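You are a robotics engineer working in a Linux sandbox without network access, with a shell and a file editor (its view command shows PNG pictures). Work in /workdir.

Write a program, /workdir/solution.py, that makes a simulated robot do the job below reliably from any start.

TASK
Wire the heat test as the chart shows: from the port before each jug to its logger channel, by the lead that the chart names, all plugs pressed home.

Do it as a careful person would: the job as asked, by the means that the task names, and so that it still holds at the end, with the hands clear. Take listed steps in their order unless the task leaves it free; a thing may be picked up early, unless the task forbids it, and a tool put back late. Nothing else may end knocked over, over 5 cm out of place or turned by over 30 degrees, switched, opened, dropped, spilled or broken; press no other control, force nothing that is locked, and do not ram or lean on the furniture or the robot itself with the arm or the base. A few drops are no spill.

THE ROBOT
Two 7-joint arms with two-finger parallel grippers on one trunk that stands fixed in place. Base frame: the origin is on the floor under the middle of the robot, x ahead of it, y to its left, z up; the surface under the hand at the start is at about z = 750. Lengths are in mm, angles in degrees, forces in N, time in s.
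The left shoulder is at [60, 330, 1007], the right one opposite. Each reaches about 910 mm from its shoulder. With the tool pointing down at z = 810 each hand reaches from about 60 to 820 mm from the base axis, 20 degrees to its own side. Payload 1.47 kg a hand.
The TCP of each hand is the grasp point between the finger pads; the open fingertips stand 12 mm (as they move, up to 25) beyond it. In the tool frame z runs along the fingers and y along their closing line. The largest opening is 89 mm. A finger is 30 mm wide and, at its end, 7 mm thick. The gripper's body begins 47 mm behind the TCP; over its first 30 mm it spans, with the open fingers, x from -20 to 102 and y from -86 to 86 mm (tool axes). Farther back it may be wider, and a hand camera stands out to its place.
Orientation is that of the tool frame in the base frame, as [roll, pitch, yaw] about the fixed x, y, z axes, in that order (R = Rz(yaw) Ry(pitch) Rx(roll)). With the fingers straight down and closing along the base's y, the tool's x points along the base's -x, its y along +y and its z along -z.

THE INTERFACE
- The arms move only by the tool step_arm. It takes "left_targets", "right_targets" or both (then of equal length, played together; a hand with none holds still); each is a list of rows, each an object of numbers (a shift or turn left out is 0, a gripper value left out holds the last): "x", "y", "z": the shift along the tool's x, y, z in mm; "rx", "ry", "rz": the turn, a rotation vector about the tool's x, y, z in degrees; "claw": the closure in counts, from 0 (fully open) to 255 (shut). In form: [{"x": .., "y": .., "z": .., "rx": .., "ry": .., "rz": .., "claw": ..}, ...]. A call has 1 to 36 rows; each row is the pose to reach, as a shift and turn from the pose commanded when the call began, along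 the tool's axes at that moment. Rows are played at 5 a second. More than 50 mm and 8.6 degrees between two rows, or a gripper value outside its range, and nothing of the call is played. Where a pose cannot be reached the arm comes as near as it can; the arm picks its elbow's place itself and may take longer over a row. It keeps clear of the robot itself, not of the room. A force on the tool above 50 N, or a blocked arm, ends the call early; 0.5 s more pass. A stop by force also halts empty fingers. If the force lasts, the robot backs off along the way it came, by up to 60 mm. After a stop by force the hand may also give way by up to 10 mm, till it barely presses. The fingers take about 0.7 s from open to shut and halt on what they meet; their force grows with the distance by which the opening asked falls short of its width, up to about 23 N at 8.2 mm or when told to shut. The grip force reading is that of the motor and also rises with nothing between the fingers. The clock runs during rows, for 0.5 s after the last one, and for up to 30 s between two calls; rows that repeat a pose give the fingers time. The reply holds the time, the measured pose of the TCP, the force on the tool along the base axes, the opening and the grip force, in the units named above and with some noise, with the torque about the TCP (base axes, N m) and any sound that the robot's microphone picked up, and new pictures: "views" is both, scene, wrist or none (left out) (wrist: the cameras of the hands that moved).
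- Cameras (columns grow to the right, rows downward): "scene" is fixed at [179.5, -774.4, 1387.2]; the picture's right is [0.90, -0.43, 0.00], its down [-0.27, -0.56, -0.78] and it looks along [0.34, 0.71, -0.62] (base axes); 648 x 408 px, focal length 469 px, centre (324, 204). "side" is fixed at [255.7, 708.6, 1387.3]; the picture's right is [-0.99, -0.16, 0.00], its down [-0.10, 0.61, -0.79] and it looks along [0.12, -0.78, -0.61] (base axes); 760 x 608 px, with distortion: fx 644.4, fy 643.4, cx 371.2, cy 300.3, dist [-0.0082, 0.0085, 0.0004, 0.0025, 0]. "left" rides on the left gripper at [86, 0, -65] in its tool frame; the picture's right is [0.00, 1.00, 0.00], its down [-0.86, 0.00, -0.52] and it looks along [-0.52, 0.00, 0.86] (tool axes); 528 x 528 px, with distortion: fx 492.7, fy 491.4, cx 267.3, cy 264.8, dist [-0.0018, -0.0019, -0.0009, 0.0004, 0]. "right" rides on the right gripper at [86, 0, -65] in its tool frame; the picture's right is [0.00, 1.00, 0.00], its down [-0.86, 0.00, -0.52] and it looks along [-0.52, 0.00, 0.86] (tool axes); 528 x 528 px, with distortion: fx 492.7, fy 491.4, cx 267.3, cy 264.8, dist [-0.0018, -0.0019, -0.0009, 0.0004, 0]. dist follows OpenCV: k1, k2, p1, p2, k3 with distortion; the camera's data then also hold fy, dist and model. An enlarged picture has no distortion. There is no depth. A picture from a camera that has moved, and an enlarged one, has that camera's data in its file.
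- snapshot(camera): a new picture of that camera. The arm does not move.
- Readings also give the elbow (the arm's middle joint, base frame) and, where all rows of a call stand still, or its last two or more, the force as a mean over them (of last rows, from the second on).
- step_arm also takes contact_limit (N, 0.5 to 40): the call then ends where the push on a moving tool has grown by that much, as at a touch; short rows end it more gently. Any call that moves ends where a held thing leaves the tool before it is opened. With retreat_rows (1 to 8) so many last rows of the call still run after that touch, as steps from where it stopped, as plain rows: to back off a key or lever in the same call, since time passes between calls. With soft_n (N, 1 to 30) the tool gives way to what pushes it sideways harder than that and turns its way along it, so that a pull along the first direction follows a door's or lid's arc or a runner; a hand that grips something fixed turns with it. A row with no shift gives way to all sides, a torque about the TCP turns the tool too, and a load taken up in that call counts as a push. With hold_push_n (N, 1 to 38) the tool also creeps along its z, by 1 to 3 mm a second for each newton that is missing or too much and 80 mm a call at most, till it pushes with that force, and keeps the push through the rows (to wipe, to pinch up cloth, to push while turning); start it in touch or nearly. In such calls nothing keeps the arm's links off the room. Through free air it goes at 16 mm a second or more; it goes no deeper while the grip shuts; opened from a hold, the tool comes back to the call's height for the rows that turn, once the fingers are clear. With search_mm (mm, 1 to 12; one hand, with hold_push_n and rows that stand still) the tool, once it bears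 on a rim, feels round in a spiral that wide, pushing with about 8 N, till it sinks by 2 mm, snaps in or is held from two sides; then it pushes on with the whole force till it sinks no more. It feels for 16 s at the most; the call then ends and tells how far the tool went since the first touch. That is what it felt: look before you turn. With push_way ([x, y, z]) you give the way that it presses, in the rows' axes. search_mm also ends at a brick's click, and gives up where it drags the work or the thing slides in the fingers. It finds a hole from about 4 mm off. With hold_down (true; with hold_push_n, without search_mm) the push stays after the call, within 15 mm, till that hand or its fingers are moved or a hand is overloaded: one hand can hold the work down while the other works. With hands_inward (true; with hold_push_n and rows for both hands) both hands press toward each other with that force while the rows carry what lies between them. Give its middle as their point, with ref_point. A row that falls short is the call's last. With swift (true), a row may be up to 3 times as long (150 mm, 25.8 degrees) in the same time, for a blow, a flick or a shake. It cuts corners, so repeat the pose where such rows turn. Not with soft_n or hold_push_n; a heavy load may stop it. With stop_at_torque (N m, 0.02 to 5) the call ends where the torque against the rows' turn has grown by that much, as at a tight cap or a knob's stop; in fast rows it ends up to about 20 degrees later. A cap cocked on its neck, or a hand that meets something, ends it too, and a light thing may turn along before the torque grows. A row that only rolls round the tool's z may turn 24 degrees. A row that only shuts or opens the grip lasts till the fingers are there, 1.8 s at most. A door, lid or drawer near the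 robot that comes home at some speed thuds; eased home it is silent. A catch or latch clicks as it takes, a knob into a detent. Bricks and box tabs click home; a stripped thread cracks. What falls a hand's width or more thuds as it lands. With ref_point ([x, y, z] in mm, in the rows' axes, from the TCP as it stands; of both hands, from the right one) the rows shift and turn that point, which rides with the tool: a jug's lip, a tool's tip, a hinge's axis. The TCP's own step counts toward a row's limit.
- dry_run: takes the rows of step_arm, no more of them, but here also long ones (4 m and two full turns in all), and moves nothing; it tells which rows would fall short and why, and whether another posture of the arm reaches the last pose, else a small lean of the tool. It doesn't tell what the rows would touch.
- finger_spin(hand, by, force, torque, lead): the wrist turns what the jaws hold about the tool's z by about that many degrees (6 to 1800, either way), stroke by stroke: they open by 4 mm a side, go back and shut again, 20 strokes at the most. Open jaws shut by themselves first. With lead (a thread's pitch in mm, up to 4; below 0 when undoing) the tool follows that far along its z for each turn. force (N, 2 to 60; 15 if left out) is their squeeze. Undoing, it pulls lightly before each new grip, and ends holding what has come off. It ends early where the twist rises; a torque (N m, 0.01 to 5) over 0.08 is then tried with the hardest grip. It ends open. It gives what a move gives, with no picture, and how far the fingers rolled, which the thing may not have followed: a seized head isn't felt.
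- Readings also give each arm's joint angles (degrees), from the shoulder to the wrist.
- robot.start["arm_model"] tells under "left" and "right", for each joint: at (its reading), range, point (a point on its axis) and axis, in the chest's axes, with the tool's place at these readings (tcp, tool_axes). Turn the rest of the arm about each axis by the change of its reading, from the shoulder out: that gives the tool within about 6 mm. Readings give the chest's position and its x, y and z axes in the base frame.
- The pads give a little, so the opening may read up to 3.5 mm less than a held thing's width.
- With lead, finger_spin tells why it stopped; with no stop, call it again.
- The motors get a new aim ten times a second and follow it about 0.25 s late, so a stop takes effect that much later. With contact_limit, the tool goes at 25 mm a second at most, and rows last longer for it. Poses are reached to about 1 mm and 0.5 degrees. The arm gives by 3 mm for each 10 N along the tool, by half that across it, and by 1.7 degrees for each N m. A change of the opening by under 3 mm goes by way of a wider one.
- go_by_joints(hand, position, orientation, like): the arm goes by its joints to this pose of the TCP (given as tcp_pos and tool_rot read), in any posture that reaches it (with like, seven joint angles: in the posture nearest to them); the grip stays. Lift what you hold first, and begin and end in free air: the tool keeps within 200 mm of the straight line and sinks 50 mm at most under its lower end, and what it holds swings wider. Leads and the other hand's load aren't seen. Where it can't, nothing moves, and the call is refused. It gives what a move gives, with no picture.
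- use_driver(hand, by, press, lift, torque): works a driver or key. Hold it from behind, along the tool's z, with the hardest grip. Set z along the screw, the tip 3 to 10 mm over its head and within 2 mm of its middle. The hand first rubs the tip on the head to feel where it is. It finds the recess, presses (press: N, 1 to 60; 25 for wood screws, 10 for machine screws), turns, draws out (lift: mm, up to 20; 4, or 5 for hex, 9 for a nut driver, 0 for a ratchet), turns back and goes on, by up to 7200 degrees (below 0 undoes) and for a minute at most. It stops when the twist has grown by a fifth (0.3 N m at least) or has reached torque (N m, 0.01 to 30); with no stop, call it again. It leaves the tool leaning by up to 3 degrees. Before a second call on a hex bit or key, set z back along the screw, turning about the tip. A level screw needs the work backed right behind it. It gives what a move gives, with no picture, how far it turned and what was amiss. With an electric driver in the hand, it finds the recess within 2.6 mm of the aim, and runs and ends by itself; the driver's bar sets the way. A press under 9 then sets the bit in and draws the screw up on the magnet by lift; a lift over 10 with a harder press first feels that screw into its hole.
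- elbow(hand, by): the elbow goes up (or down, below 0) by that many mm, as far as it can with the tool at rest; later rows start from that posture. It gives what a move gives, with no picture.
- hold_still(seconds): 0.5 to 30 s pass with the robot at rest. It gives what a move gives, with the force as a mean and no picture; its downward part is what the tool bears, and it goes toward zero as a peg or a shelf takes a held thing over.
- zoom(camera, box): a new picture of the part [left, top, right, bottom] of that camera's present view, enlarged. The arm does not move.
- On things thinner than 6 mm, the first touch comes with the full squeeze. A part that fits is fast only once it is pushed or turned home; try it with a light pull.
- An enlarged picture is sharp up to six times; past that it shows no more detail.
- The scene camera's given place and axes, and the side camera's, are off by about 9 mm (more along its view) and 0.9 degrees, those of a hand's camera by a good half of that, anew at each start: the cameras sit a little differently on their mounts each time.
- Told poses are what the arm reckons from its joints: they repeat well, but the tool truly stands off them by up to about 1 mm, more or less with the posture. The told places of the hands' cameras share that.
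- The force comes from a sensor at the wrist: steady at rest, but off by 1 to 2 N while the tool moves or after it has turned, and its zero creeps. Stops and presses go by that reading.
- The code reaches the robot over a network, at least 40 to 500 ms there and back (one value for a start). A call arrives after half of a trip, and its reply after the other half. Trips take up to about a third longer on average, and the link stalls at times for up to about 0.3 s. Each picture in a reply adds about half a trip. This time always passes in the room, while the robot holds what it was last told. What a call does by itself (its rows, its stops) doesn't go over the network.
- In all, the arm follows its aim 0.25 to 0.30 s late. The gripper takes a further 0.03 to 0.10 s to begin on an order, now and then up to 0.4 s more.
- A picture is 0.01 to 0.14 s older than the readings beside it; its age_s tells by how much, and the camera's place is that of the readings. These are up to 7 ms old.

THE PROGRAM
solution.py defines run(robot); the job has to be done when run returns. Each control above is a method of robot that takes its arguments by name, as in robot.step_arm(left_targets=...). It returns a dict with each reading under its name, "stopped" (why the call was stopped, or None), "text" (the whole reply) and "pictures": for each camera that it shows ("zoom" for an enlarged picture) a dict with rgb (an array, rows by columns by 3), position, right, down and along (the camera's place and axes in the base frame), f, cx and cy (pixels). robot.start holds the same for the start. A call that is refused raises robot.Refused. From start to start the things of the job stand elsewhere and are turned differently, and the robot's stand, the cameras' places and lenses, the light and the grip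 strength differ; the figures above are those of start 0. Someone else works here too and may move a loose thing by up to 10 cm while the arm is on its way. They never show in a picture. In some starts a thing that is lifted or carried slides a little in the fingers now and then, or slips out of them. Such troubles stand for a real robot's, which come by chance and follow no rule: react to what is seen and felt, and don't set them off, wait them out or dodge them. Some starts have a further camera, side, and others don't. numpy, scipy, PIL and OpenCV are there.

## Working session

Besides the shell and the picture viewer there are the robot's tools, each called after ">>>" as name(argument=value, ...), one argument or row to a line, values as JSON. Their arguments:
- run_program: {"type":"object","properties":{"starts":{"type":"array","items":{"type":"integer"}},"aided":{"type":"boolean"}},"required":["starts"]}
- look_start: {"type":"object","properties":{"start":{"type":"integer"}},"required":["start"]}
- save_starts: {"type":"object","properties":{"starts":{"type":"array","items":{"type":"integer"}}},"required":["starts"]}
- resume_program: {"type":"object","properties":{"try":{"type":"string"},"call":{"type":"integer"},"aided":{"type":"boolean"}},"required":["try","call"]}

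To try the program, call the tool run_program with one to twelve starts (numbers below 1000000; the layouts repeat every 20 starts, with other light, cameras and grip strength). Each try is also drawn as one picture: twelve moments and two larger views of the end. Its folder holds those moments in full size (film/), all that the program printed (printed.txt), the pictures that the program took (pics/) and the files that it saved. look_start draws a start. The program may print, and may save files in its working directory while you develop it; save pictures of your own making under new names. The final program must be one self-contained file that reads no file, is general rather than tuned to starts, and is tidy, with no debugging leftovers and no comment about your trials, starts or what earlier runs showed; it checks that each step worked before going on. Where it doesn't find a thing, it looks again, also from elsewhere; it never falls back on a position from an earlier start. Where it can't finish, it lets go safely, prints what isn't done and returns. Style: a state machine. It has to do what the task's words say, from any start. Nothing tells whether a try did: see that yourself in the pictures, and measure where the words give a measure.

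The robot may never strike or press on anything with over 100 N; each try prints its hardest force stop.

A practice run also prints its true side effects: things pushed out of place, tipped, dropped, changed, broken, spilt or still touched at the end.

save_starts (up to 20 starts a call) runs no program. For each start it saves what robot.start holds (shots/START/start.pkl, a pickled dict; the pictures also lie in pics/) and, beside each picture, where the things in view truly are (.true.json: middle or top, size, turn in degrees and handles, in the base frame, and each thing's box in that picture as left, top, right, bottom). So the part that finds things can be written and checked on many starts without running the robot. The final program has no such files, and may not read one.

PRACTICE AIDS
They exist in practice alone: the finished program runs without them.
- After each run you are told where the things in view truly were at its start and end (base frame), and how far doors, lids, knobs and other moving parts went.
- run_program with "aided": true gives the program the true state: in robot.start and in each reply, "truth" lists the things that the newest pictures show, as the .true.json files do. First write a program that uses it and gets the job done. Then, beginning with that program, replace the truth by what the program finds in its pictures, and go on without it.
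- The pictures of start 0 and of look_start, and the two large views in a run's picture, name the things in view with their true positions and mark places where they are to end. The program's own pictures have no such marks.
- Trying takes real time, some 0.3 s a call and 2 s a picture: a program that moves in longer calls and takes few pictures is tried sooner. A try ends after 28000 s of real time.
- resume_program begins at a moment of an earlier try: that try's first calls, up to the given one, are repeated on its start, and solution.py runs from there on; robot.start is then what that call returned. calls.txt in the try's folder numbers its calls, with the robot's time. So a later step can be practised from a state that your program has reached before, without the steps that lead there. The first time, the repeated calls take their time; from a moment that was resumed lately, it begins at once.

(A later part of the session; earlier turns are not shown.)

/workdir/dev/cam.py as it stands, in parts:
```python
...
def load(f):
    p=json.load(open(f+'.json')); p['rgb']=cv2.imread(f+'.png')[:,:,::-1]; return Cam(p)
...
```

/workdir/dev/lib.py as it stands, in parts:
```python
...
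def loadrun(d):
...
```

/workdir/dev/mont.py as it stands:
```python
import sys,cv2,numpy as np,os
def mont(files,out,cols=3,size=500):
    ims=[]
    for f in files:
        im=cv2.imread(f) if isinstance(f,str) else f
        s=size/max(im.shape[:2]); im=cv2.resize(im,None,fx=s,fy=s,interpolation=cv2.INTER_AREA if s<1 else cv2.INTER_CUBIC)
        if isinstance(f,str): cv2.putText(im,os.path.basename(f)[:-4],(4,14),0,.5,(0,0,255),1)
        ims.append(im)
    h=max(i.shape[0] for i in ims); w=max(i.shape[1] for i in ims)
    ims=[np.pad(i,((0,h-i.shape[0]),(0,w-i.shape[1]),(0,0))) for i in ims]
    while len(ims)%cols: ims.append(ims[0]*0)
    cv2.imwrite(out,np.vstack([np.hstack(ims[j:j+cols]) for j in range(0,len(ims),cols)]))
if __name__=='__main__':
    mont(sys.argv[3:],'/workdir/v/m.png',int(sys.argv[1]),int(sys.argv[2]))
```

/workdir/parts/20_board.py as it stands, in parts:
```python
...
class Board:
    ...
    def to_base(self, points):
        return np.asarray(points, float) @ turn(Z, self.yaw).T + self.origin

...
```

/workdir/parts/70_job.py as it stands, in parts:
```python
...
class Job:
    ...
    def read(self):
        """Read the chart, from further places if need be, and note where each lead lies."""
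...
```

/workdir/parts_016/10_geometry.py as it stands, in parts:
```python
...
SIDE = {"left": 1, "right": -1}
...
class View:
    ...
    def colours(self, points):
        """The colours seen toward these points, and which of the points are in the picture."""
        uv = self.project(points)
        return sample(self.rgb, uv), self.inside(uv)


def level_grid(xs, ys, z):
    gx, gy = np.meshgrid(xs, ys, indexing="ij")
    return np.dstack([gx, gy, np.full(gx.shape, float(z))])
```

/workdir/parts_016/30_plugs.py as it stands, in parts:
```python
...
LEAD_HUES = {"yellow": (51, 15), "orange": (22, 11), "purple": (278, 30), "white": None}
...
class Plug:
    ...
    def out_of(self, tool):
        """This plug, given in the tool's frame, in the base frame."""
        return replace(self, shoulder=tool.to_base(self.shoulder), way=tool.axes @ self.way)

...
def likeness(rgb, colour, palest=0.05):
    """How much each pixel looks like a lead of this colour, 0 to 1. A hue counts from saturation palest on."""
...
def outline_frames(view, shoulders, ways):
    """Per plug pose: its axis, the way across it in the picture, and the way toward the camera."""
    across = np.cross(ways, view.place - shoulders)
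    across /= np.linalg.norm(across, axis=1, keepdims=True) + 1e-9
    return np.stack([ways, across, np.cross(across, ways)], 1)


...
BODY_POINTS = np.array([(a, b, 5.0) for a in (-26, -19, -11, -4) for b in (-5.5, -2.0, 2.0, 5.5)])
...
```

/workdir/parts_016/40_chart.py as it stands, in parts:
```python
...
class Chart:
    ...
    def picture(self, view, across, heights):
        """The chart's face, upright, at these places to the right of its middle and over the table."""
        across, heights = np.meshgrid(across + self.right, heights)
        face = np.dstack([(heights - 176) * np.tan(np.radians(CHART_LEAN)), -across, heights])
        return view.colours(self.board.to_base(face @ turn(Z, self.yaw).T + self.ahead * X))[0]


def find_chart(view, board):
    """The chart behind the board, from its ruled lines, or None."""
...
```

View /workdir/v/m.png

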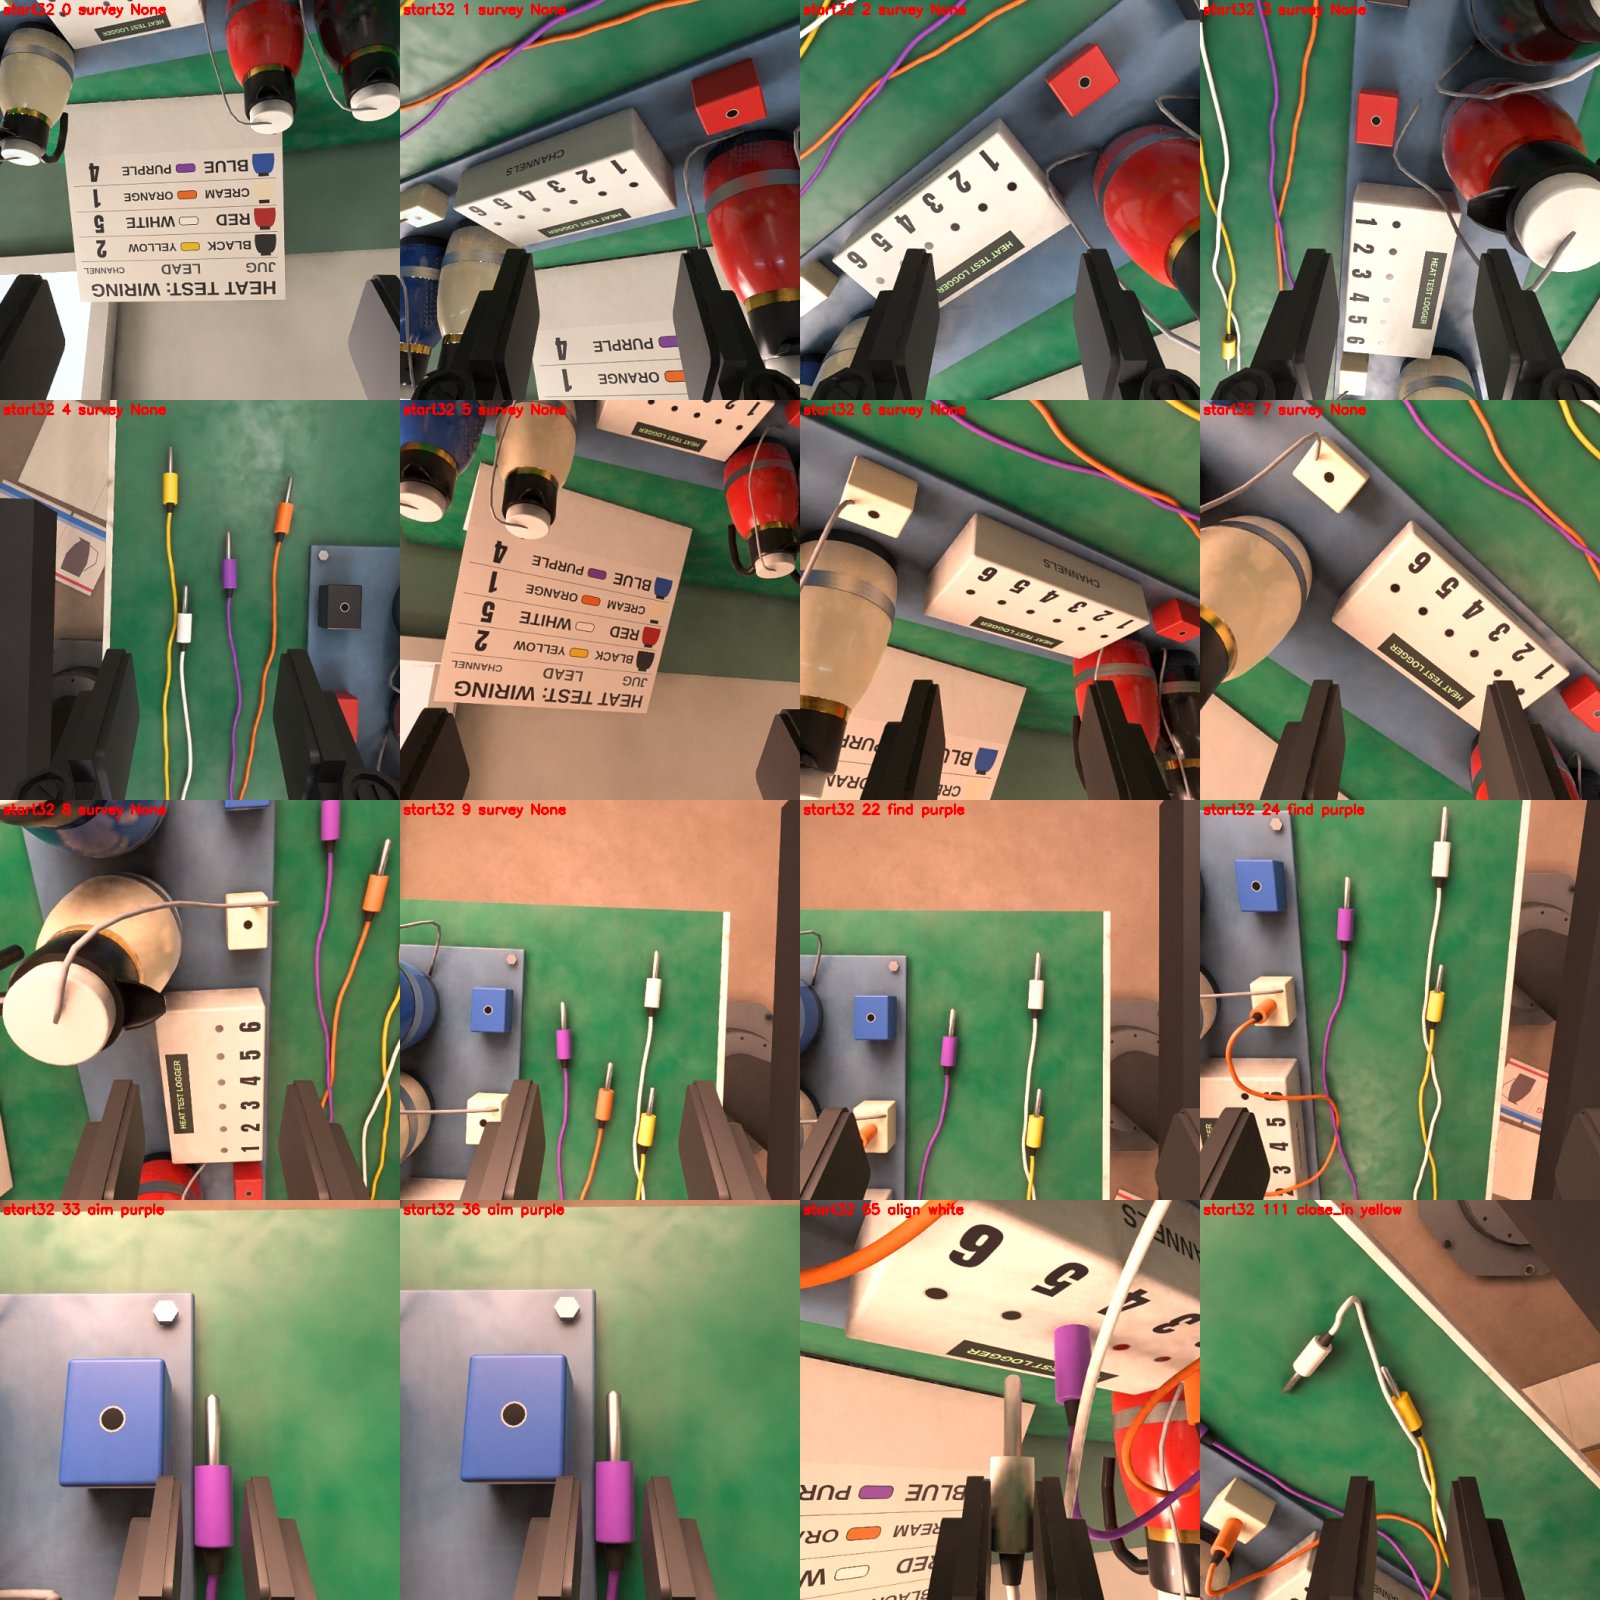

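```bash
cd /workdir; cat > dev/wb2.py <<'EOF'
exec(open('/workdir/dev/lib.py').read())
D=[]
for d in sorted(sum((glob.glob('runs/'+a+'*') for a in ('010','011','016','018','019','020')),[])):
    log,ex=loadrun(d); board=Board(*ex['board'])
    for h in SIDE:
        S=[e['view'] for e in log if e['tag']=='survey' and e['hand']==h]
        refs={}
        def ref(pts,views=S,q=50):
            px=[]
            for v in views:
                c,seen=v.colours(pts)
                c=c[seen&(c.max(-1)<248)&(c.max(-1)>70)]
                px.append(c)
            px=np.vstack(px)
            return (np.median(px/px[:,1:2],0) if len(px)>20 else np.full(3,np.nan)),len(px)
        refs['top']=ref(board.to_base(level_grid(np.arange(-38,45,4.),np.arange(-85,86,4.),55)))
        g=level_grid(np.arange(15,50,3.),np.arange(-85,86,4.),-44)[...,::-1]
        refs['front']=ref(board.to_base(g),S[1:3])
        refs['plate']=ref(board.to_base(level_grid(np.arange(-50,20,4.),np.r_[100:140:4,192:250:4]*SIDE[h],9)))
        ch=find_chart(S[0],board)
        if ch:
            c=ch.picture(S[0],np.arange(-150,190,4.),np.arange(100,300,4.)).reshape(-1,3)
            refs['chart']=(np.median(c/c[:,1:2],0),np.median(c.max(1)))
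        else: refs['chart']=(np.full(3,np.nan),0)
        B=[]
        for e in log:
            if e['hand']==h and e['tag'] in('aim','close_in','align') and 'zoom' not in e['pictures']:
                v=e['view']
                p=Plug(*e['plug']) if e['tag']!='align' else Plug(*e['held']).out_of(v.tool)
                fr=outline_frames(v,p.shoulder[None],p.way[None])[0]
                B.append((e['tag'],e['colour'],v.colours(p.shoulder+BODY_POINTS@fr)[0]))
        D.append((d,h,refs,B))
        print(d[5:],h[0],' '.join('%s %.2f %.2f (%d)'%(k,r[0],r[2],n) for k,(r,n) in refs.items()),flush=True)
pickle.dump(D,open('v/wb.pkl','wb'))
EOF
python dev/wb2.py 2>&1 | grep -v Warn
```

```text
010_start1 l top 1.04 0.90 (1560) front 0.96 0.86 (960) plate 0.88 1.10 (842) chart 1.10 0.87 (230)
010_start1 r top 1.14 0.84 (1184) front 1.01 0.83 (799) plate 0.94 1.04 (1468) chart 1.18 0.84 (242)
010_start14 l top 1.04 0.93 (1412) front 0.94 0.93 (1003) plate 0.91 1.11 (1153) chart 1.05 0.92 (191)
010_start14 r top 1.01 0.94 (3066) front 0.91 0.96 (971) plate 0.88 1.11 (1533) chart 1.02 0.94 (151)
010_start7 l top 1.10 0.91 (1867) front 1.03 0.92 (919) plate 0.92 1.13 (1155) chart 1.14 0.89 (181)
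010_start7 r top 1.16 0.88 (910) front 1.07 0.90 (913) plate 0.93 1.10 (1525) chart 1.18 0.87 (208)
010_start8 l top 1.04 0.94 (2342) front 0.90 0.96 (986) plate 0.86 1.14 (1459) chart 1.04 0.93 (233)
010_start8 r top 1.02 0.96 (2759) front 0.88 0.99 (911) plate 0.83 1.20 (1620) chart 1.02 0.96 (235)
011_start1 l top 1.04 0.90 (1591) front 0.96 0.86 (964) plate 0.88 1.10 (837) chart 1.10 0.87 (230)
011_start1 r top 1.14 0.84 (1179) front 1.01 0.83 (792) plate 0.94 1.04 (1464) chart 1.18 0.84 (242)
011_start11 l top 1.13 0.92 (2916) front 0.98 0.98 (929) plate 0.86 1.18 (409) chart 1.11 0.93 (222)
011_start11 r top 1.09 0.95 (2839) front 0.94 1.03 (992) plate 0.88 1.18 (1519) chart 1.09 0.97 (208)
011_start15 l top 1.08 0.92 (1551) front 1.02 0.92 (989) plate 0.89 1.13 (1395) chart 1.11 0.90 (235)
011_start15 r top 1.04 0.92 (2556) front 0.98 0.93 (1021) plate 0.85 1.14 (1660) chart 1.07 0.91 (199)
011_start17 l top 1.06 0.92 (1646) front 0.99 0.87 (851) plate 0.90 1.13 (976) chart 1.14 0.89 (223)
011_start17 r top 1.10 0.92 (2723) front 1.00 0.88 (769) plate 0.92 1.12 (1393) chart 1.17 0.89 (192)
011_start18 l top 0.99 0.96 (2908) front 0.91 0.95 (991) plate 0.81 1.18 (1507) chart 1.03 0.92 (199)
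011_start18 r top 1.05 0.88 (721) front 0.98 0.90 (1032) plate 0.87 1.12 (1600) chart 1.11 0.87 (246)
011_start19 l top 1.04 0.91 (1716) front 0.98 0.85 (987) plate 0.81 1.18 (844) chart 1.08 0.88 (218)
011_start19 r top 1.05 0.92 (1737) front 0.99 0.87 (1004) plate 0.85 1.13 (1508) chart 1.08 0.90 (218)
016_start1 l top 1.04 0.90 (1565) front 0.97 0.86 (956) plate 0.88 1.10 (842) chart 1.10 0.87 (230)
016_start1 r top 1.14 0.84 (1205) front 1.00 0.83 (795) plate 0.94 1.04 (1469) chart 1.18 0.84 (243)
016_start10 l top 1.08 0.94 (1088) front 1.00 0.91 (1025) plate 0.85 1.19 (937) chart 1.10 0.90 (212)
016_start10 r top 1.10 0.96 (2552) front 1.01 0.94 (1029) plate 0.89 1.19 (1488) chart 1.12 0.91 (184)
016_start13 l top 1.07 0.93 (1302) front 0.93 0.93 (994) plate 0.85 1.17 (833) chart 1.08 0.91 (190)
016_start13 r top 1.03 0.94 (644) front 0.89 0.95 (1032) plate 0.84 1.17 (1464) chart 1.05 0.93 (192)
016_start16 l top 1.09 0.91 (3017) front 0.97 0.95 (954) plate 0.88 1.14 (1270) chart 1.09 0.91 (180)
016_start16 r top 1.09 0.91 (3030) front 0.97 0.96 (924) plate 0.88 1.13 (1516) chart 1.10 0.92 (188)
016_start18 l top 0.99 0.96 (2892) front 0.91 0.95 (1004) plate 0.81 1.18 (1505) chart 1.03 0.92 (198)
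016_start18 r top 1.05 0.88 (734) front 0.98 0.90 (1032) plate 0.87 1.12 (1608) chart 1.11 0.87 (247)
016_start2 l top 1.09 0.88 (992) front 0.96 0.91 (992) plate 0.88 1.10 (937) chart 1.11 0.88 (211)
016_start2 r top 1.08 0.88 (1495) front 0.94 0.92 (832) plate 0.88 1.09 (1305) chart 1.10 0.88 (212)
016_start4 l top 1.07 0.89 (914) front 0.96 0.88 (947) plate 0.87 1.11 (883) chart 1.09 0.88 (153)
016_start4 r top 1.05 0.91 (2717) front 0.94 0.89 (871) plate 0.88 1.10 (1474) chart 1.09 0.88 (106)
016_start6 l top 1.05 0.95 (1003) front 0.99 0.92 (1001) plate 0.88 1.18 (1556) chart 1.08 0.93 (233)
016_start6 r top 1.06 0.93 (2309) front 1.01 0.89 (956) plate 0.87 1.15 (1604) chart 1.11 0.90 (231)
018_start0 l top 1.05 0.93 (2795) front 0.98 0.96 (1028) plate 0.88 1.15 (1384) chart 1.08 0.92 (219)
018_start0 r top 1.15 0.89 (2068) front 1.09 0.92 (945) plate 0.96 1.11 (1465) chart 1.19 0.88 (224)
018_start3 l top 1.07 0.92 (3001) front 0.99 0.95 (958) plate 0.90 1.14 (1450) chart 1.08 0.92 (230)
018_start3 r top 1.06 0.91 (1128) front 0.98 0.96 (1031) plate 0.90 1.12 (1512) chart 1.07 0.92 (237)
018_start5 l top 1.08 0.96 (3087) front 1.03 0.92 (1007) plate 0.89 1.18 (1148) chart 1.16 0.87 (181)
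018_start5 r top 1.04 0.98 (2853) front 0.99 0.95 (1026) plate 0.83 1.25 (1602) chart 1.11 0.89 (211)
018_start9 l top 1.07 0.92 (2598) front 1.00 0.91 (992) plate 0.88 1.13 (1373) chart 1.10 0.90 (227)
018_start9 r top 1.08 0.92 (1668) front 1.00 0.92 (962) plate 0.88 1.15 (1551) chart 1.11 0.91 (227)
019_start17 l top 1.06 0.92 (1652) front 0.99 0.87 (843) plate 0.90 1.13 (978) chart 1.14 0.89 (224)
019_start17 r top 1.10 0.92 (2719) front 1.00 0.88 (781) plate 0.92 1.12 (1403) chart 1.17 0.89 (192)
019_start3 l top 1.07 0.92 (2941) front 0.99 0.95 (990) plate 0.90 1.14 (1455) chart 1.08 0.92 (231)
019_start3 r top 1.06 0.91 (1128) front 0.98 0.96 (1029) plate 0.90 1.12 (1514) chart 1.07 0.92 (238)
019_start5 l top 1.08 0.96 (3075) front 1.03 0.92 (1008) plate 0.89 1.18 (1156) chart 1.16 0.87 (181)
019_start5 r top 1.04 0.98 (2861) front 0.99 0.95 (1025) plate 0.83 1.25 (1599) chart 1.11 0.89 (211)
020_start20 l top 1.06 0.97 (3024) front 0.97 0.97 (953) plate 0.87 1.21 (973) chart 1.09 0.96 (200)
020_start20 r top 1.08 0.92 (2718) front 0.96 0.92 (789) plate 0.87 1.14 (1489) chart 1.10 0.91 (225)
020_start21 l top 1.11 0.89 (2472) front 1.00 0.88 (841) plate 0.91 1.10 (895) chart 1.12 0.89 (235)
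020_start21 r top 1.12 0.89 (1125) front 0.98 0.91 (910) plate 0.91 1.11 (1460) chart 1.13 0.89 (228)
020_start22 l top 1.09 0.90 (3044) front 1.00 0.89 (841) plate 0.88 1.11 (634) chart 1.14 0.87 (202)
020_start22 r top 1.09 0.86 (2836) front 0.97 0.88 (695) plate 0.88 1.07 (1349) chart 1.12 0.86 (181)
020_start24 l top 1.09 0.99 (2815) front 1.00 0.95 (925) plate 0.85 1.25 (858) chart 1.09 0.95 (187)
020_start24 r top 1.06 0.98 (2825) front 0.97 0.95 (1006) plate 0.85 1.24 (1505) chart 1.07 0.93 (177)
020_start26 l top 1.07 0.96 (1971) front 0.92 0.96 (1003) plate 0.84 1.22 (828) chart 1.09 0.94 (206)
020_start26 r top 1.08 0.95 (2613) front 0.93 0.96 (1007) plate 0.89 1.17 (1480) chart 1.11 0.93 (208)
020_start27 l top 1.06 1.01 (3174) front 0.98 0.99 (1009) plate 0.86 1.26 (1503) chart 1.08 0.96 (197)
020_start27 r top 0.98 1.02 (2874) front 0.90 1.01 (909) plate 0.78 1.30 (1608) chart 1.00 0.98 (174)
020_start28 l top 1.08 0.91 (716) front 1.01 0.91 (1024) plate 0.88 1.15 (1052) chart 1.05 0.91 (254)
020_start28 r top 1.04 0.93 (2953) front 0.95 0.93 (941) plate 0.83 1.16 (1544) chart 1.07 0.92 (214)
020_start31 l top 1.07 0.90 (754) front 0.96 0.87 (982) plate 0.89 1.11 (1022) chart 1.11 0.88 (225)
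020_start31 r top 1.21 0.84 (902) front 1.10 0.81 (870) plate 0.99 1.04 (1556) chart 1.24 0.83 (224)
020_start32 l top 1.07 0.92 (1345) front 1.00 0.91 (1002) plate 0.89 1.14 (1317) chart 1.10 0.91 (226)
020_start32 r top 1.28 0.82 (923) front 1.20 0.82 (929) plate 1.06 1.02 (1552) chart 1.32 0.82 (222)
020_start34 l top 1.03 0.94 (2406) front 0.99 0.90 (919) plate 0.85 1.15 (1467) chart 1.06 0.90 (229)
020_start34 r top 1.05 0.96 (1948) front 0.99 0.93 (1031) plate 0.85 1.19 (1607) chart 1.07 0.92 (252)
020_start35 l top 1.11 0.89 (788) front 1.00 0.94 (984) plate 0.93 1.11 (1147) chart 1.12 0.90 (233)
020_start35 r top 1.04 0.94 (1599) front 0.94 0.99 (951) plate 0.87 1.14 (1560) chart 1.07 0.93 (212)
020_start39 l top 1.05 0.98 (722) front 0.98 0.94 (1000) plate 0.89 1.22 (1354) chart 1.06 0.97 (254)
020_start39 r top 1.08 0.97 (2170) front 0.98 0.94 (985) plate 0.87 1.23 (1484) chart 1.11 0.96 (225)
```

```bash
cd /workdir; cat > dev/wb3.py <<'EOF'
exec(open('/workdir/dev/lib.py').read())
np.set_printoptions(precision=2)
D=pickle.load(open('v/wb.pkl','rb'))
def none(c,g): return c
def clipmin(c,g): return np.minimum(c*g/g.min(),255)
def plain(c,g): return np.minimum(c*g,255)
def knee(c,g,k=225): return np.stack([np.interp(c[...,i],[0,k/max(g[i],1),255],[0,k*min(g[i],1),255]) for i in range(3)],-1)
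for f in (none,clipmin,plain,knee):
  for ref in ((.88,1,1.15),(.84,1,1.2)) if f is not none else ((1,1,1),):
    print(f.__name__,ref)
    for tags in (('aim','close_in'),('align',)):
      for col in LEAD_HUES:
        H=[];S=[];L=[];wrong=0;w32=[]
        for d,h,refs,B in D:
            g=np.array(ref)/refs['plate'][0]
            for t,c,px in B:
                if c==col and t in tags:
                    px=f(px,g).astype(np.float32)
                    hsv=cv2.cvtColor(px[:,None],cv2.COLOR_RGB2HSV)[:,0]
                    H.append(np.median(hsv[:,0]-42*np.maximum(.7-hsv[:,1],0))); S.append(np.median(hsv[:,1])); L.append(likeness(px,c).mean())
                    got=max(LEAD_HUES, key=lambda colour: likeness(px, colour, 0.22).mean() if LEAD_HUES[colour] else 0.4)
                    wrong+=got!=c and (got!='white' or t!='align')
                    if d.endswith('32') and h=='right': w32.append(H[-1] if c!='white' else S[-1])
        q=[0,1,5,50,95,99,100]
        print('  ',tags[0],col,len(H),'wrong',wrong,'hue',np.percentile(H,q).round() if col!='white' else np.percentile(S,q),'L',np.percentile(L,[0,1,5]),'s32',np.round(np.median(w32),2) if w32 else '')
EOF
python dev/wb3.py
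```

```text
none (1, 1, 1)
   aim yellow 176 wrong 1 hue [25. 36. 38. 45. 50. 52. 53.] L [0.35 0.47 0.58] s32 40.0
   aim orange 186 wrong 11 hue [ 7.  8. 15. 21. 25. 27. 38.] L [0.01 0.07 0.59] s32 14.47
   aim purple 230 wrong 13 hue [223. 265. 272. 281. 311. 311. 312.] L [0.35 0.37 0.47] s32 310.88
   aim white 251 wrong 1 hue [0.   0.   0.   0.08 0.25 0.38 0.39] L [0.   0.02 0.49] s32 0.21
   align yellow 76 wrong 0 hue [38. 40. 45. 50. 55. 57. 58.] L [0.52 0.53 0.55] s32 
   align orange 78 wrong 0 hue [18. 18. 19. 21. 27. 29. 30.] L [0.42 0.43 0.58] s32 17.51
   align purple 75 wrong 0 hue [260. 261. 262. 276. 292. 305. 310.] L [0.33 0.33 0.35] s32 309.57
   align white 83 wrong 9 hue [0.11 0.11 0.12 0.19 0.42 0.42 0.43] L [0. 0. 0.] s32 0.42
clipmin (0.88, 1, 1.15)
   aim yellow 176 wrong 0 hue [38. 40. 42. 46. 52. 53. 54.] L [0.45 0.51 0.65] s32 46.25
   aim orange 186 wrong 15 hue [  1.   9.  18.  21.  26.  55. 131.] L [0.   0.   0.16] s32 24.87
   aim purple 230 wrong 0 hue [221. 273. 275. 281. 286. 290. 291.] L [0.45 0.75 0.75] s32 278.92
   aim white 251 wrong 0 hue [0.   0.   0.   0.06 0.17 0.19 0.2 ] L [0.53 0.66 0.77] s32 0.03
   align yellow 76 wrong 0 hue [38. 41. 44. 50. 56. 58. 59.] L [0.49 0.51 0.53] s32 
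   align orange 78 wrong 0 hue [18. 19. 19. 21. 28. 31. 31.] L [0.39 0.4  0.54] s32 20.81
   align purple 75 wrong 0 hue [250. 251. 258. 278. 287. 291. 297.] L [0.3  0.33 0.36] s32 275.87
   align white 83 wrong 0 hue [0.11 0.12 0.14 0.19 0.25 0.26 0.28] L [0.04 0.05 0.07] s32 0.25
clipmin (0.84, 1, 1.2)
   aim yellow 176 wrong 1 hue [40. 43. 44. 48. 53. 57. 92.] L [0.44 0.5  0.6 ] s32 48.42
   aim orange 186 wrong 18 hue [-10.  12.  18.  22.  43. 140. 258.] L [0.   0.   0.03] s32 41.92
   aim purple 230 wrong 0 hue [216. 264. 268. 274. 280. 283. 283.] L [0.44 0.75 0.75] s32 273.26
   aim white 251 wrong 0 hue [0.   0.   0.   0.02 0.11 0.13 0.18] L [0.53 0.69 0.78] s32 0.01
   align yellow 76 wrong 0 hue [40. 43. 46. 53. 59. 61. 62.] L [0.44 0.46 0.5 ] s32 
   align orange 78 wrong 0 hue [19. 19. 20. 22. 29. 32. 33.] L [0.35 0.37 0.43] s32 21.65
   align purple 75 wrong 0 hue [245. 246. 253. 271. 279. 284. 287.] L [0.25 0.28 0.34] s32 263.84
   align white 83 wrong 0 hue [0.06 0.08 0.1  0.16 0.23 0.26 0.27] L [0.05 0.06 0.09] s32 0.21
plain (0.88, 1, 1.15)
   aim yellow 176 wrong 1 hue [38. 41. 42. 46. 55. 63. 65.] L [0.39 0.51 0.6 ] s32 51.03
   aim orange 186 wrong 15 hue [  1.  13.  18.  21.  28. 118. 133.] L [0.   0.   0.16] s32 26.31
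   aim purple 230 wrong 0 hue [221. 273. 275. 281. 287. 290. 291.] L [0.45 0.75 0.75] s32 278.92
   aim white 251 wrong 0 hue [0.   0.   0.01 0.08 0.18 0.2  0.21] L [0.53 0.64 0.72] s32 0.17
   align yellow 76 wrong 0 hue [38. 41. 44. 50. 56. 58. 59.] L [0.48 0.5  0.52] s32 
   align orange 78 wrong 0 hue [18. 19. 19. 21. 28. 31. 31.] L [0.39 0.39 0.51] s32 20.81
   align purple 75 wrong 0 hue [250. 251. 258. 278. 287. 291. 297.] L [0.28 0.31 0.35] s32 275.87
   align white 83 wrong 0 hue [0.11 0.12 0.14 0.19 0.25 0.26 0.28] L [0.04 0.05 0.07] s32 0.25
plain (0.84, 1, 1.2)
   aim yellow 176 wrong 2 hue [40. 43. 45. 49. 61. 70. 92.] L [0.33 0.42 0.53] s32 53.97
   aim orange 186 wrong 18 hue [  1.  14.  18.  22.  54. 158. 234.] L [0.   0.   0.03] s32 58.67
   aim purple 230 wrong 0 hue [216. 264. 268. 274. 279. 283. 283.] L [0.44 0.75 0.75] s32 272.24
   aim white 251 wrong 0 hue [0.   0.01 0.02 0.06 0.21 0.21 0.21] L [0.49 0.56 0.66] s32 0.21
   align yellow 76 wrong 0 hue [40. 43. 46. 53. 59. 61. 62.] L [0.42 0.45 0.48] s32 
   align orange 78 wrong 0 hue [19. 19. 20. 22. 29. 32. 33.] L [0.34 0.36 0.41] s32 21.65
   align purple 75 wrong 0 hue [245. 246. 253. 271. 279. 284. 287.] L [0.23 0.26 0.3 ] s32 263.84
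   align white 83 wrong 0 hue [0.06 0.08 0.1  0.16 0.23 0.26 0.27] L [0.04 0.05 0.08] s32 0.21
knee (0.88, 1, 1.15)
   aim yellow 176 wrong 0 hue [38. 40. 41. 45. 50. 52. 53.] L [0.45 0.5  0.63] s32 43.35
   aim orange 186 wrong 15 hue [-4. -0. 14. 21. 25. 31. 44.] L [0.   0.   0.17] s32 10.02
   aim purple 230 wrong 0 hue [221. 273. 275. 281. 286. 290. 291.] L [0.45 0.75 0.75] s32 279.0
   aim white 251 wrong 0 hue [0.   0.   0.   0.07 0.18 0.19 0.2 ] L [0.53 0.55 0.67] s32 0.09
   align yellow 76 wrong 0 hue [38. 41. 44. 50. 56. 58. 59.] L [0.48 0.5  0.52] s32 
   align orange 78 wrong 0 hue [18. 19. 19. 21. 28. 31. 31.] L [0.39 0.39 0.51] s32 20.81
   align purple 75 wrong 0 hue [250. 251. 258. 278. 287. 291. 297.] L [0.28 0.31 0.35] s32 275.87
   align white 83 wrong 0 hue [0.11 0.12 0.14 0.19 0.25 0.26 0.28] L [0.04 0.05 0.07] s32 0.25
knee (0.84, 1, 1.2)
   aim yellow 176 wrong 0 hue [39. 40. 42. 46. 51. 57. 92.] L [0.43 0.49 0.61] s32 44.06
   aim orange 186 wrong 18 hue [-16.   1.  14.  21.  26. 129. 272.] L [0.   0.   0.03] s32 20.57
   aim purple 230 wrong 0 hue [216. 265. 268. 274. 280. 283. 283.] L [0.44 0.75 0.75] s32 272.33
   aim white 251 wrong 0 hue [0.   0.   0.   0.05 0.12 0.13 0.18] L [0.49 0.61 0.68] s32 0.05
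   align yellow 76 wrong 0 hue [40. 43. 46. 53. 59. 61. 62.] L [0.42 0.45 0.48] s32 
   align orange 78 wrong 0 hue [19. 19. 20. 22. 29. 32. 33.] L [0.34 0.36 0.41] s32 21.65
   align purple 75 wrong 0 hue [245. 246. 253. 271. 279. 284. 287.] L [0.23 0.26 0.3 ] s32 263.84
   align white 83 wrong 0 hue [0.06 0.08 0.1  0.16 0.23 0.26 0.27] L [0.04 0.05 0.08] s32 0.21
```

```bash
cd /workdir; cat > dev/wb4.py <<'EOF'
exec(open('/workdir/dev/lib.py').read())
np.set_printoptions(precision=2)
D=pickle.load(open('v/wb.pkl','rb'))
def knee(c,g,k=225): return np.stack([np.interp(c[...,i],[0,k/max(g[i],1),255],[0,k*min(g[i],1),255]) for i in range(3)],-1)
for d,h,refs,B in D:
    g=np.array((.88,1,1.15))/refs['plate'][0]
    for t,c,px0 in B:
        px=knee(px0,g).astype(np.float32)
        got=max(LEAD_HUES, key=lambda colour: likeness(px, colour, 0.22).mean() if LEAD_HUES[colour] else 0.4)
        if got!=c and t!='align': print(d,h,t,c,got,np.median(px0,0),np.median(px,0),likeness(px0,c).mean(),likeness(px,c).mean())
EOF
python dev/wb4.py; python - <<'EOF'
exec(open('/workdir/dev/lib.py').read())
log,ex=loadrun('runs/020_start32')
print([(i,e['tag'][:3],e['colour'] and e['colour'][0],e['hand'][0]) for i,e in enumerate(log)])
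EOF
```

```text
runs/020_start32 left aim orange white [85.97 83.91 72.28] [85.08 83.91 72.77] 0.33544093 0.21672603
runs/020_start32 left aim orange white [96.2  98.36 88.36] [95.2  98.36 88.95] 0.053768754 0.032342557
runs/020_start32 right close_in orange white [254.11 221.45 185.41] [252.97 221.45 209.2 ] 0.72384393 0.038057357
runs/020_start32 right close_in orange white [90.43 72.7  55.91] [75.1  72.7  63.08] 0.60915315 0.28373933
runs/020_start32 right close_in orange white [143.67 130.73  88.96] [119.32 130.73 100.37] 0.3903405 0.022199875
runs/020_start32 right close_in orange white [88.41 72.72 58.13] [73.43 72.72 65.59] 0.72762656 0.36491805
runs/020_start32 right close_in orange white [254.79 228.61 193.4 ] [254.53 228.61 218.21] 0.65388954 0.14885606
runs/020_start32 right close_in orange white [108.39  88.62  68.85] [90.02 88.62 77.69] 0.74427533 0.38986638
runs/020_start32 right close_in orange white [131.3  118.92  81.11] [109.05 118.92  91.52] 0.42336127 0.0
runs/020_start32 right close_in orange white [95.14 77.51 60.58] [79.02 77.51 68.35] 0.71845794 0.25243592
runs/020_start32 right close_in orange white [210.83 131.19 136.65] [175.1  131.19 154.18] 0.005663708 0.0
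runs/020_start32 right close_in orange white [234.53 174.7  165.57] [208.5  174.7  186.81] 0.100745946 0.006428964
runs/020_start32 right close_in orange white [215.11 161.5  147.76] [178.66 161.5  166.71] 0.07331549 0.029030101
runs/020_start32 right close_in orange white [230.93 159.15 169.92] [200.33 159.15 191.72] 0.19517532 0.0
runs/020_start32 right close_in orange white [221.48 167.5  157.98] [184.72 167.5  178.24] 0.10441925 0.04012439
[(0, 'sur', None, 'l'), (1, 'sur', None, 'l'), (2, 'sur', None, 'l'), (3, 'sur', None, 'l'), (4, 'sur', None, 'l'), (5, 'sur', None, 'r'), (6, 'sur', None, 'r'), (7, 'sur', None, 'r'), (8, 'sur', None, 'r'), (9, 'sur', None, 'r'), (10, 'fin', 'o', 'r'), (11, 'clo', 'o', 'r'), (12, 'aim', 'o', 'r'), (13, 'ali', 'o', 'l'), (14, 'ali', 'o', 'r'), (15, 'ver', 'o', 'r'), (16, 'fin', 'o', 'l'), (17, 'clo', 'o', 'l'), (18, 'aim', 'o', 'l'), (19, 'ali', 'o', 'r'), (20, 'ali', 'o', 'l'), (21, 'ver', 'o', 'l'), (22, 'fin', 'p', 'r'), (23, 'fin', 'p', 'r'), (24, 'fin', 'p', 'r'), (25, 'fin', 'p', 'l'), (26, 'clo', 'p', 'l'), (27, 'aim', 'p', 'l'), (28, 'ali', 'p', 'r'), (29, 'ali', 'p', 'l'), (30, 'ver', 'p', 'l'), (31, 'fin', 'p', 'r'), (32, 'clo', 'p', 'r'), (33, 'aim', 'p', 'r'), (34, 'fin', 'p', 'r'), (35, 'clo', 'p', 'r'), (36, 'aim', 'p', 'r'), (37, 'fin', 'p', 'r'), (38, 'clo', 'p', 'r'), (39, 'aim', 'p', 'r'), (40, 'fin', 'p', 'r'), (41, 'clo', 'p', 'r'), (42, 'aim', 'p', 'r'), (43, 'fin', 'p', 'r'), (44, 'clo', 'p', 'r'), (45, 'aim', 'p', 'r'), (46, 'fin', 'p', 'r'), (47, 'clo', 'p', 'r'), (48, 'aim', 'p', 'r'), (49, 'fin', 'p', 'r'), (50, 'clo', 'p', 'r'), (51, 'aim', 'p', 'r'), (52, 'fin', 'p', 'r'), (53, 'clo', 'p', 'r'), (54, 'aim', 'p', 'r'), (55, 'fin', 'w', 'l'), (56, 'clo', 'w', 'l'), (57, 'aim', 'w', 'l'), (58, 'ali', 'w', 'r'),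 (59, 'ali', 'w', 'l'), (60, 'ver', 'w', 'l'), (61, 'fin', 'w', 'r'), (62, 'clo', 'w', 'r'), (63, 'aim', 'w', 'r'), (64, 'ali', 'w', 'l'), (65, 'ali', 'w', 'r'), (66, 'fin', 'w', 'r'), (67, 'clo', 'w', 'r'), (68, 'aim', 'w', 'r'), (69, 'ali', 'w', 'l'), (70, 'ali', 'w', 'r'), (71, 'fin', 'w', 'r'), (72, 'clo', 'w', 'r'), (73, 'aim', 'w', 'r'), (74, 'ali', 'w', 'l'), (75, 'ali', 'w', 'r'), (76, 'fin', 'w', 'r'), (77, 'clo', 'w', 'r'), (78, 'aim', 'w', 'r'), (79, 'ali', 'w', 'l'), (80, 'ali', 'w', 'r'), (81, 'fin', 'w', 'r'), (82, 'clo', 'w', 'r'), (83, 'aim', 'w', 'r'), (84, 'ali', 'w', 'l'), (85, 'ali', 'w', 'r'), (86, 'fin', 'w', 'r'), (87, 'clo', 'w', 'r'), (88, 'aim', 'w', 'r'), (89, 'ali', 'w', 'l'), (90, 'ali', 'w', 'r'), (91, 'fin', 'w', 'r'), (92, 'clo', 'w', 'r'), (93, 'aim', 'w', 'r'), (94, 'ali', 'w', 'l'), (95, 'ali', 'w', 'r'), (96, 'fin', 'w', 'r'), (97, 'clo', 'w', 'r'), (98, 'aim', 'w', 'r'), (99, 'ali', 'w', 'l'), (100, 'ali', 'w', 'r'), (101, 'fin', 'y', 'l'), (102, 'clo', 'y', 'l'), (103, 'aim', 'y', 'l'), (104, 'ali', 'y', 'r'), (105, 'ali', 'y', 'l'), (106, 'ver', 'y', 'l'), (107, 'fin', 'y', 'r'), (108, 'clo', 'y', 'r'), (109, 'aim', 'y', 'r'), (110, 'fin', 'y', 'r'), (111, 'clo', 'y', 'r'), (112, 'aim', 'y', 'l'), (113, 'ali', 'y', 'r'), (114, 'ali', 'y', 'l'), (115, 'ver', 'y', 'l'), (116, 'ver', 'y', 'l'), (117, 'fin', 'y', 'r'), (118, 'fin', 'y', 'r'), (119, 'fin', 'y', 'r'), (120, 'clo', 'y', 'r'), (121, 'fin', 'y', 'r'), (122, 'fin', 'y', 'r'), (123, 'fin', 'y', 'r'), (124, 'clo', 'y', 'r'), (125, 'fin', 'p', 'r'), (126, 'clo', 'p', 'r'), (127, 'aim', 'p', 'r'), (128, 'fin', 'p', 'r'), (129, 'clo', 'p', 'r'), (130, 'aim', 'p', 'r'), (131, 'ali', 'p', 'l'), (132, 'ali', 'p', 'r'), (133, 'ver', 'p', 'r'), (134, 'fin', 'w', 'r'), (135, 'fin', 'w',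 'r'), (136, 'fin', 'w', 'r'), (137, 'fin', 'w', 'l'), (138, 'fin', 'w', 'l'), (139, 'fin', 'w', 'l'), (140, 'fin', 'w', 'r'), (141, 'clo', 'w', 'r'), (142, 'aim', 'w', 'r'), (143, 'fin', 'w', 'r'), (144, 'fin', 'w', 'r'), (145, 'fin', 'w', 'r'), (146, 'fin', 'w', 'l'), (147, 'fin', 'w', 'l'), (148, 'fin', 'w', 'l'), (149, 'clo', 'w', 'l'), (150, 'fin', 'w', 'r'), (151, 'fin', 'w', 'r'), (152, 'fin', 'w', 'r'), (153, 'fin', 'w', 'l'), (154, 'fin', 'w', 'l'), (155, 'fin', 'w', 'l'), (156, 'clo', 'w', 'l'), (157, 'fin', 'w', 'r'), (158, 'fin', 'w', 'r'), (159, 'fin', 'w', 'r'), (160, 'fin', 'w', 'l'), (161, 'fin', 'w', 'l'), (162, 'fin', 'w', 'l'), (163, 'fin', 'w', 'r'), (164, 'clo', 'w', 'r'), (165, 'aim', 'w', 'r'), (166, 'ali', 'w', 'l'), (167, 'ali', 'w', 'r'), (168, 'fin', 'w', 'r'), (169, 'clo', 'w', 'r'), (170, 'aim', 'w', 'r'), (171, 'fin', 'w', 'r'), (172, 'clo', 'w', 'r'), (173, 'aim', 'w', 'r'), (174, 'fin', 'w', 'r'), (175, 'clo', 'w', 'r'), (176, 'aim', 'w', 'r'), (177, 'fin', 'y', 'r'), (178, 'clo', 'y', 'r'), (179, 'aim', 'y', 'r'), (180, 'fin', 'y', 'r'), (181, 'clo', 'y', 'r'), (182, 'aim', 'y', 'l'), (183, 'fin', 'y', 'r'), (184, 'clo', 'y', 'r'), (185, 'aim', 'y', 'l'), (186, 'fin', 'y', 'r'), (187, 'clo', 'y', 'r'), (188, 'aim', 'y', 'r'), (189, 'fin', 'y', 'r'), (190, 'clo', 'y', 'r'), (191, 'aim', 'y', 'r'), (192, 'fin', 'y', 'r'), (193, 'clo', 'y', 'r'), (194, 'aim', 'y', 'r'), (195, 'fin', 'y', 'r'), (196, 'clo', 'y', 'r'), (197, 'aim', 'y', 'r'), (198, 'fin', 'y', 'r'), (199, 'clo', 'y', 'r'), (200, 'aim', 'y', 'r'), (201, 'fin', 'y', 'r'), (202, 'clo', 'y', 'r'), (203, 'aim', 'y', 'r'), (204, 'fin', 'w', 'l'), (205, 'fin', 'w', 'l'), (206, 'fin', 'w', 'l'), (207, 'clo', 'w', 'l'), (208, 'fin', 'w', 'r'), (209, 'fin', 'w', 'r'), (210, 'fin', 'w',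 'r'), (211, 'fin', 'w', 'l'), (212, 'fin', 'w', 'l'), (213, 'fin', 'w', 'l'), (214, 'clo', 'w', 'l'), (215, 'fin', 'w', 'r'), (216, 'fin', 'w', 'r'), (217, 'fin', 'w', 'r'), (218, 'fin', 'w', 'l'), (219, 'fin', 'w', 'l'), (220, 'fin', 'w', 'l'), (221, 'fin', 'w', 'r'), (222, 'clo', 'w', 'r'), (223, 'fin', 'w', 'r'), (224, 'fin', 'w', 'r'), (225, 'fin', 'w', 'r'), (226, 'fin', 'w', 'l'), (227, 'fin', 'w', 'l'), (228, 'fin', 'w', 'l'), (229, 'fin', 'w', 'r'), (230, 'clo', 'w', 'r'), (231, 'aim', 'w', 'l'), (232, 'fin', 'w', 'r'), (233, 'clo', 'w', 'r'), (234, 'aim', 'w', 'r'), (235, 'fin', 'w', 'r'), (236, 'clo', 'w', 'r'), (237, 'aim', 'w', 'r'), (238, 'fin', 'w', 'r'), (239, 'clo', 'w', 'r'), (240, 'aim', 'w', 'r'), (241, 'fin', 'w', 'r'), (242, 'clo', 'w', 'r'), (243, 'aim', 'w', 'r'), (244, 'fin', 'w', 'r'), (245, 'clo', 'w', 'r'), (246, 'aim', 'w', 'r'), (247, 'fin', 'y', 'r'), (248, 'clo', 'y', 'r'), (249, 'aim', 'y', 'l'), (250, 'fin', 'y', 'r'), (251, 'clo', 'y', 'r'), (252, 'aim', 'y', 'l'), (253, 'ali', 'y', 'r'), (254, 'ali', 'y', 'l'), (255, 'ver', 'y', 'l'), (256, 'ver', 'y', 'l'), (257, 'ver', 'y', 'l'), (258, 'ver', 'y', 'l'), (259, 'ver', 'y', 'l'), (260, 'ver', 'y', 'l'), (261, 'ver', 'y', 'l'), (262, 'ver', 'y', 'l'), (263, 'ver', 'y', 'l'), (264, 'ins', 'y', 'l'), (265, 'ins', 'y', 'r'), (266, 'ver', 'o', 'r'), (267, 'ver', 'o', 'r'), (268, 'ver', 'o', 'l'), (269, 'ver', 'o', 'l'), (270, 'fin', 'o', 'r'), (271, 'fin', 'o', 'r'), (272, 'fin', 'o', 'r'), (273, 'clo', 'o', 'r'), (274, 'fin', 'o', 'r'), (275, 'fin', 'o', 'r'), (276, 'fin', 'o', 'r'), (277, 'clo', 'o', 'r'), (278, 'fin', 'o', 'r'), (279, 'clo', 'o', 'r'), (280, 'fin', 'o', 'r'), (281, 'fin', 'o', 'r'), (282, 'fin', 'o', 'r'), (283, 'clo', 'o', 'r'), (284, 'aim', 'o', 'l'), (285, 'fin', 'o',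 'r'), (286, 'fin', 'o', 'r'), (287, 'fin', 'o', 'r'), (288, 'clo', 'o', 'r'), (289, 'fin', 'o', 'r'), (290, 'fin', 'o', 'r'), (291, 'fin', 'o', 'r'), (292, 'clo', 'o', 'r'), (293, 'aim', 'o', 'l'), (294, 'fin', 'o', 'r'), (295, 'clo', 'o', 'r'), (296, 'fin', 'o', 'r'), (297, 'fin', 'o', 'r'), (298, 'fin', 'o', 'r'), (299, 'clo', 'o', 'r'), (300, 'fin', 'o', 'r'), (301, 'fin', 'o', 'r'), (302, 'fin', 'o', 'r'), (303, 'clo', 'o', 'r'), (304, 'aim', 'o', 'r'), (305, 'fin', 'o', 'r'), (306, 'fin', 'o', 'r'), (307, 'fin', 'o', 'r'), (308, 'clo', 'o', 'r'), (309, 'ver', 'p', 'r'), (310, 'ver', 'p', 'r'), (311, 'ver', 'p', 'l'), (312, 'ver', 'p', 'l'), (313, 'fin', 'o', 'r'), (314, 'fin', 'o', 'r'), (315, 'fin', 'o', 'r'), (316, 'clo', 'o', 'r'), (317, 'fin', 'o', 'r'), (318, 'fin', 'o', 'r'), (319, 'fin', 'o', 'r'), (320, 'clo', 'o', 'r'), (321, 'fin', 'o', 'r'), (322, 'fin', 'o', 'r'), (323, 'fin', 'o', 'r'), (324, 'clo', 'o', 'r'), (325, 'ver', 'y', 'l'), (326, 'ver', 'y', 'l'), (327, 'ins', 'y', 'l'), (328, 'ins', 'y', 'r')]
```

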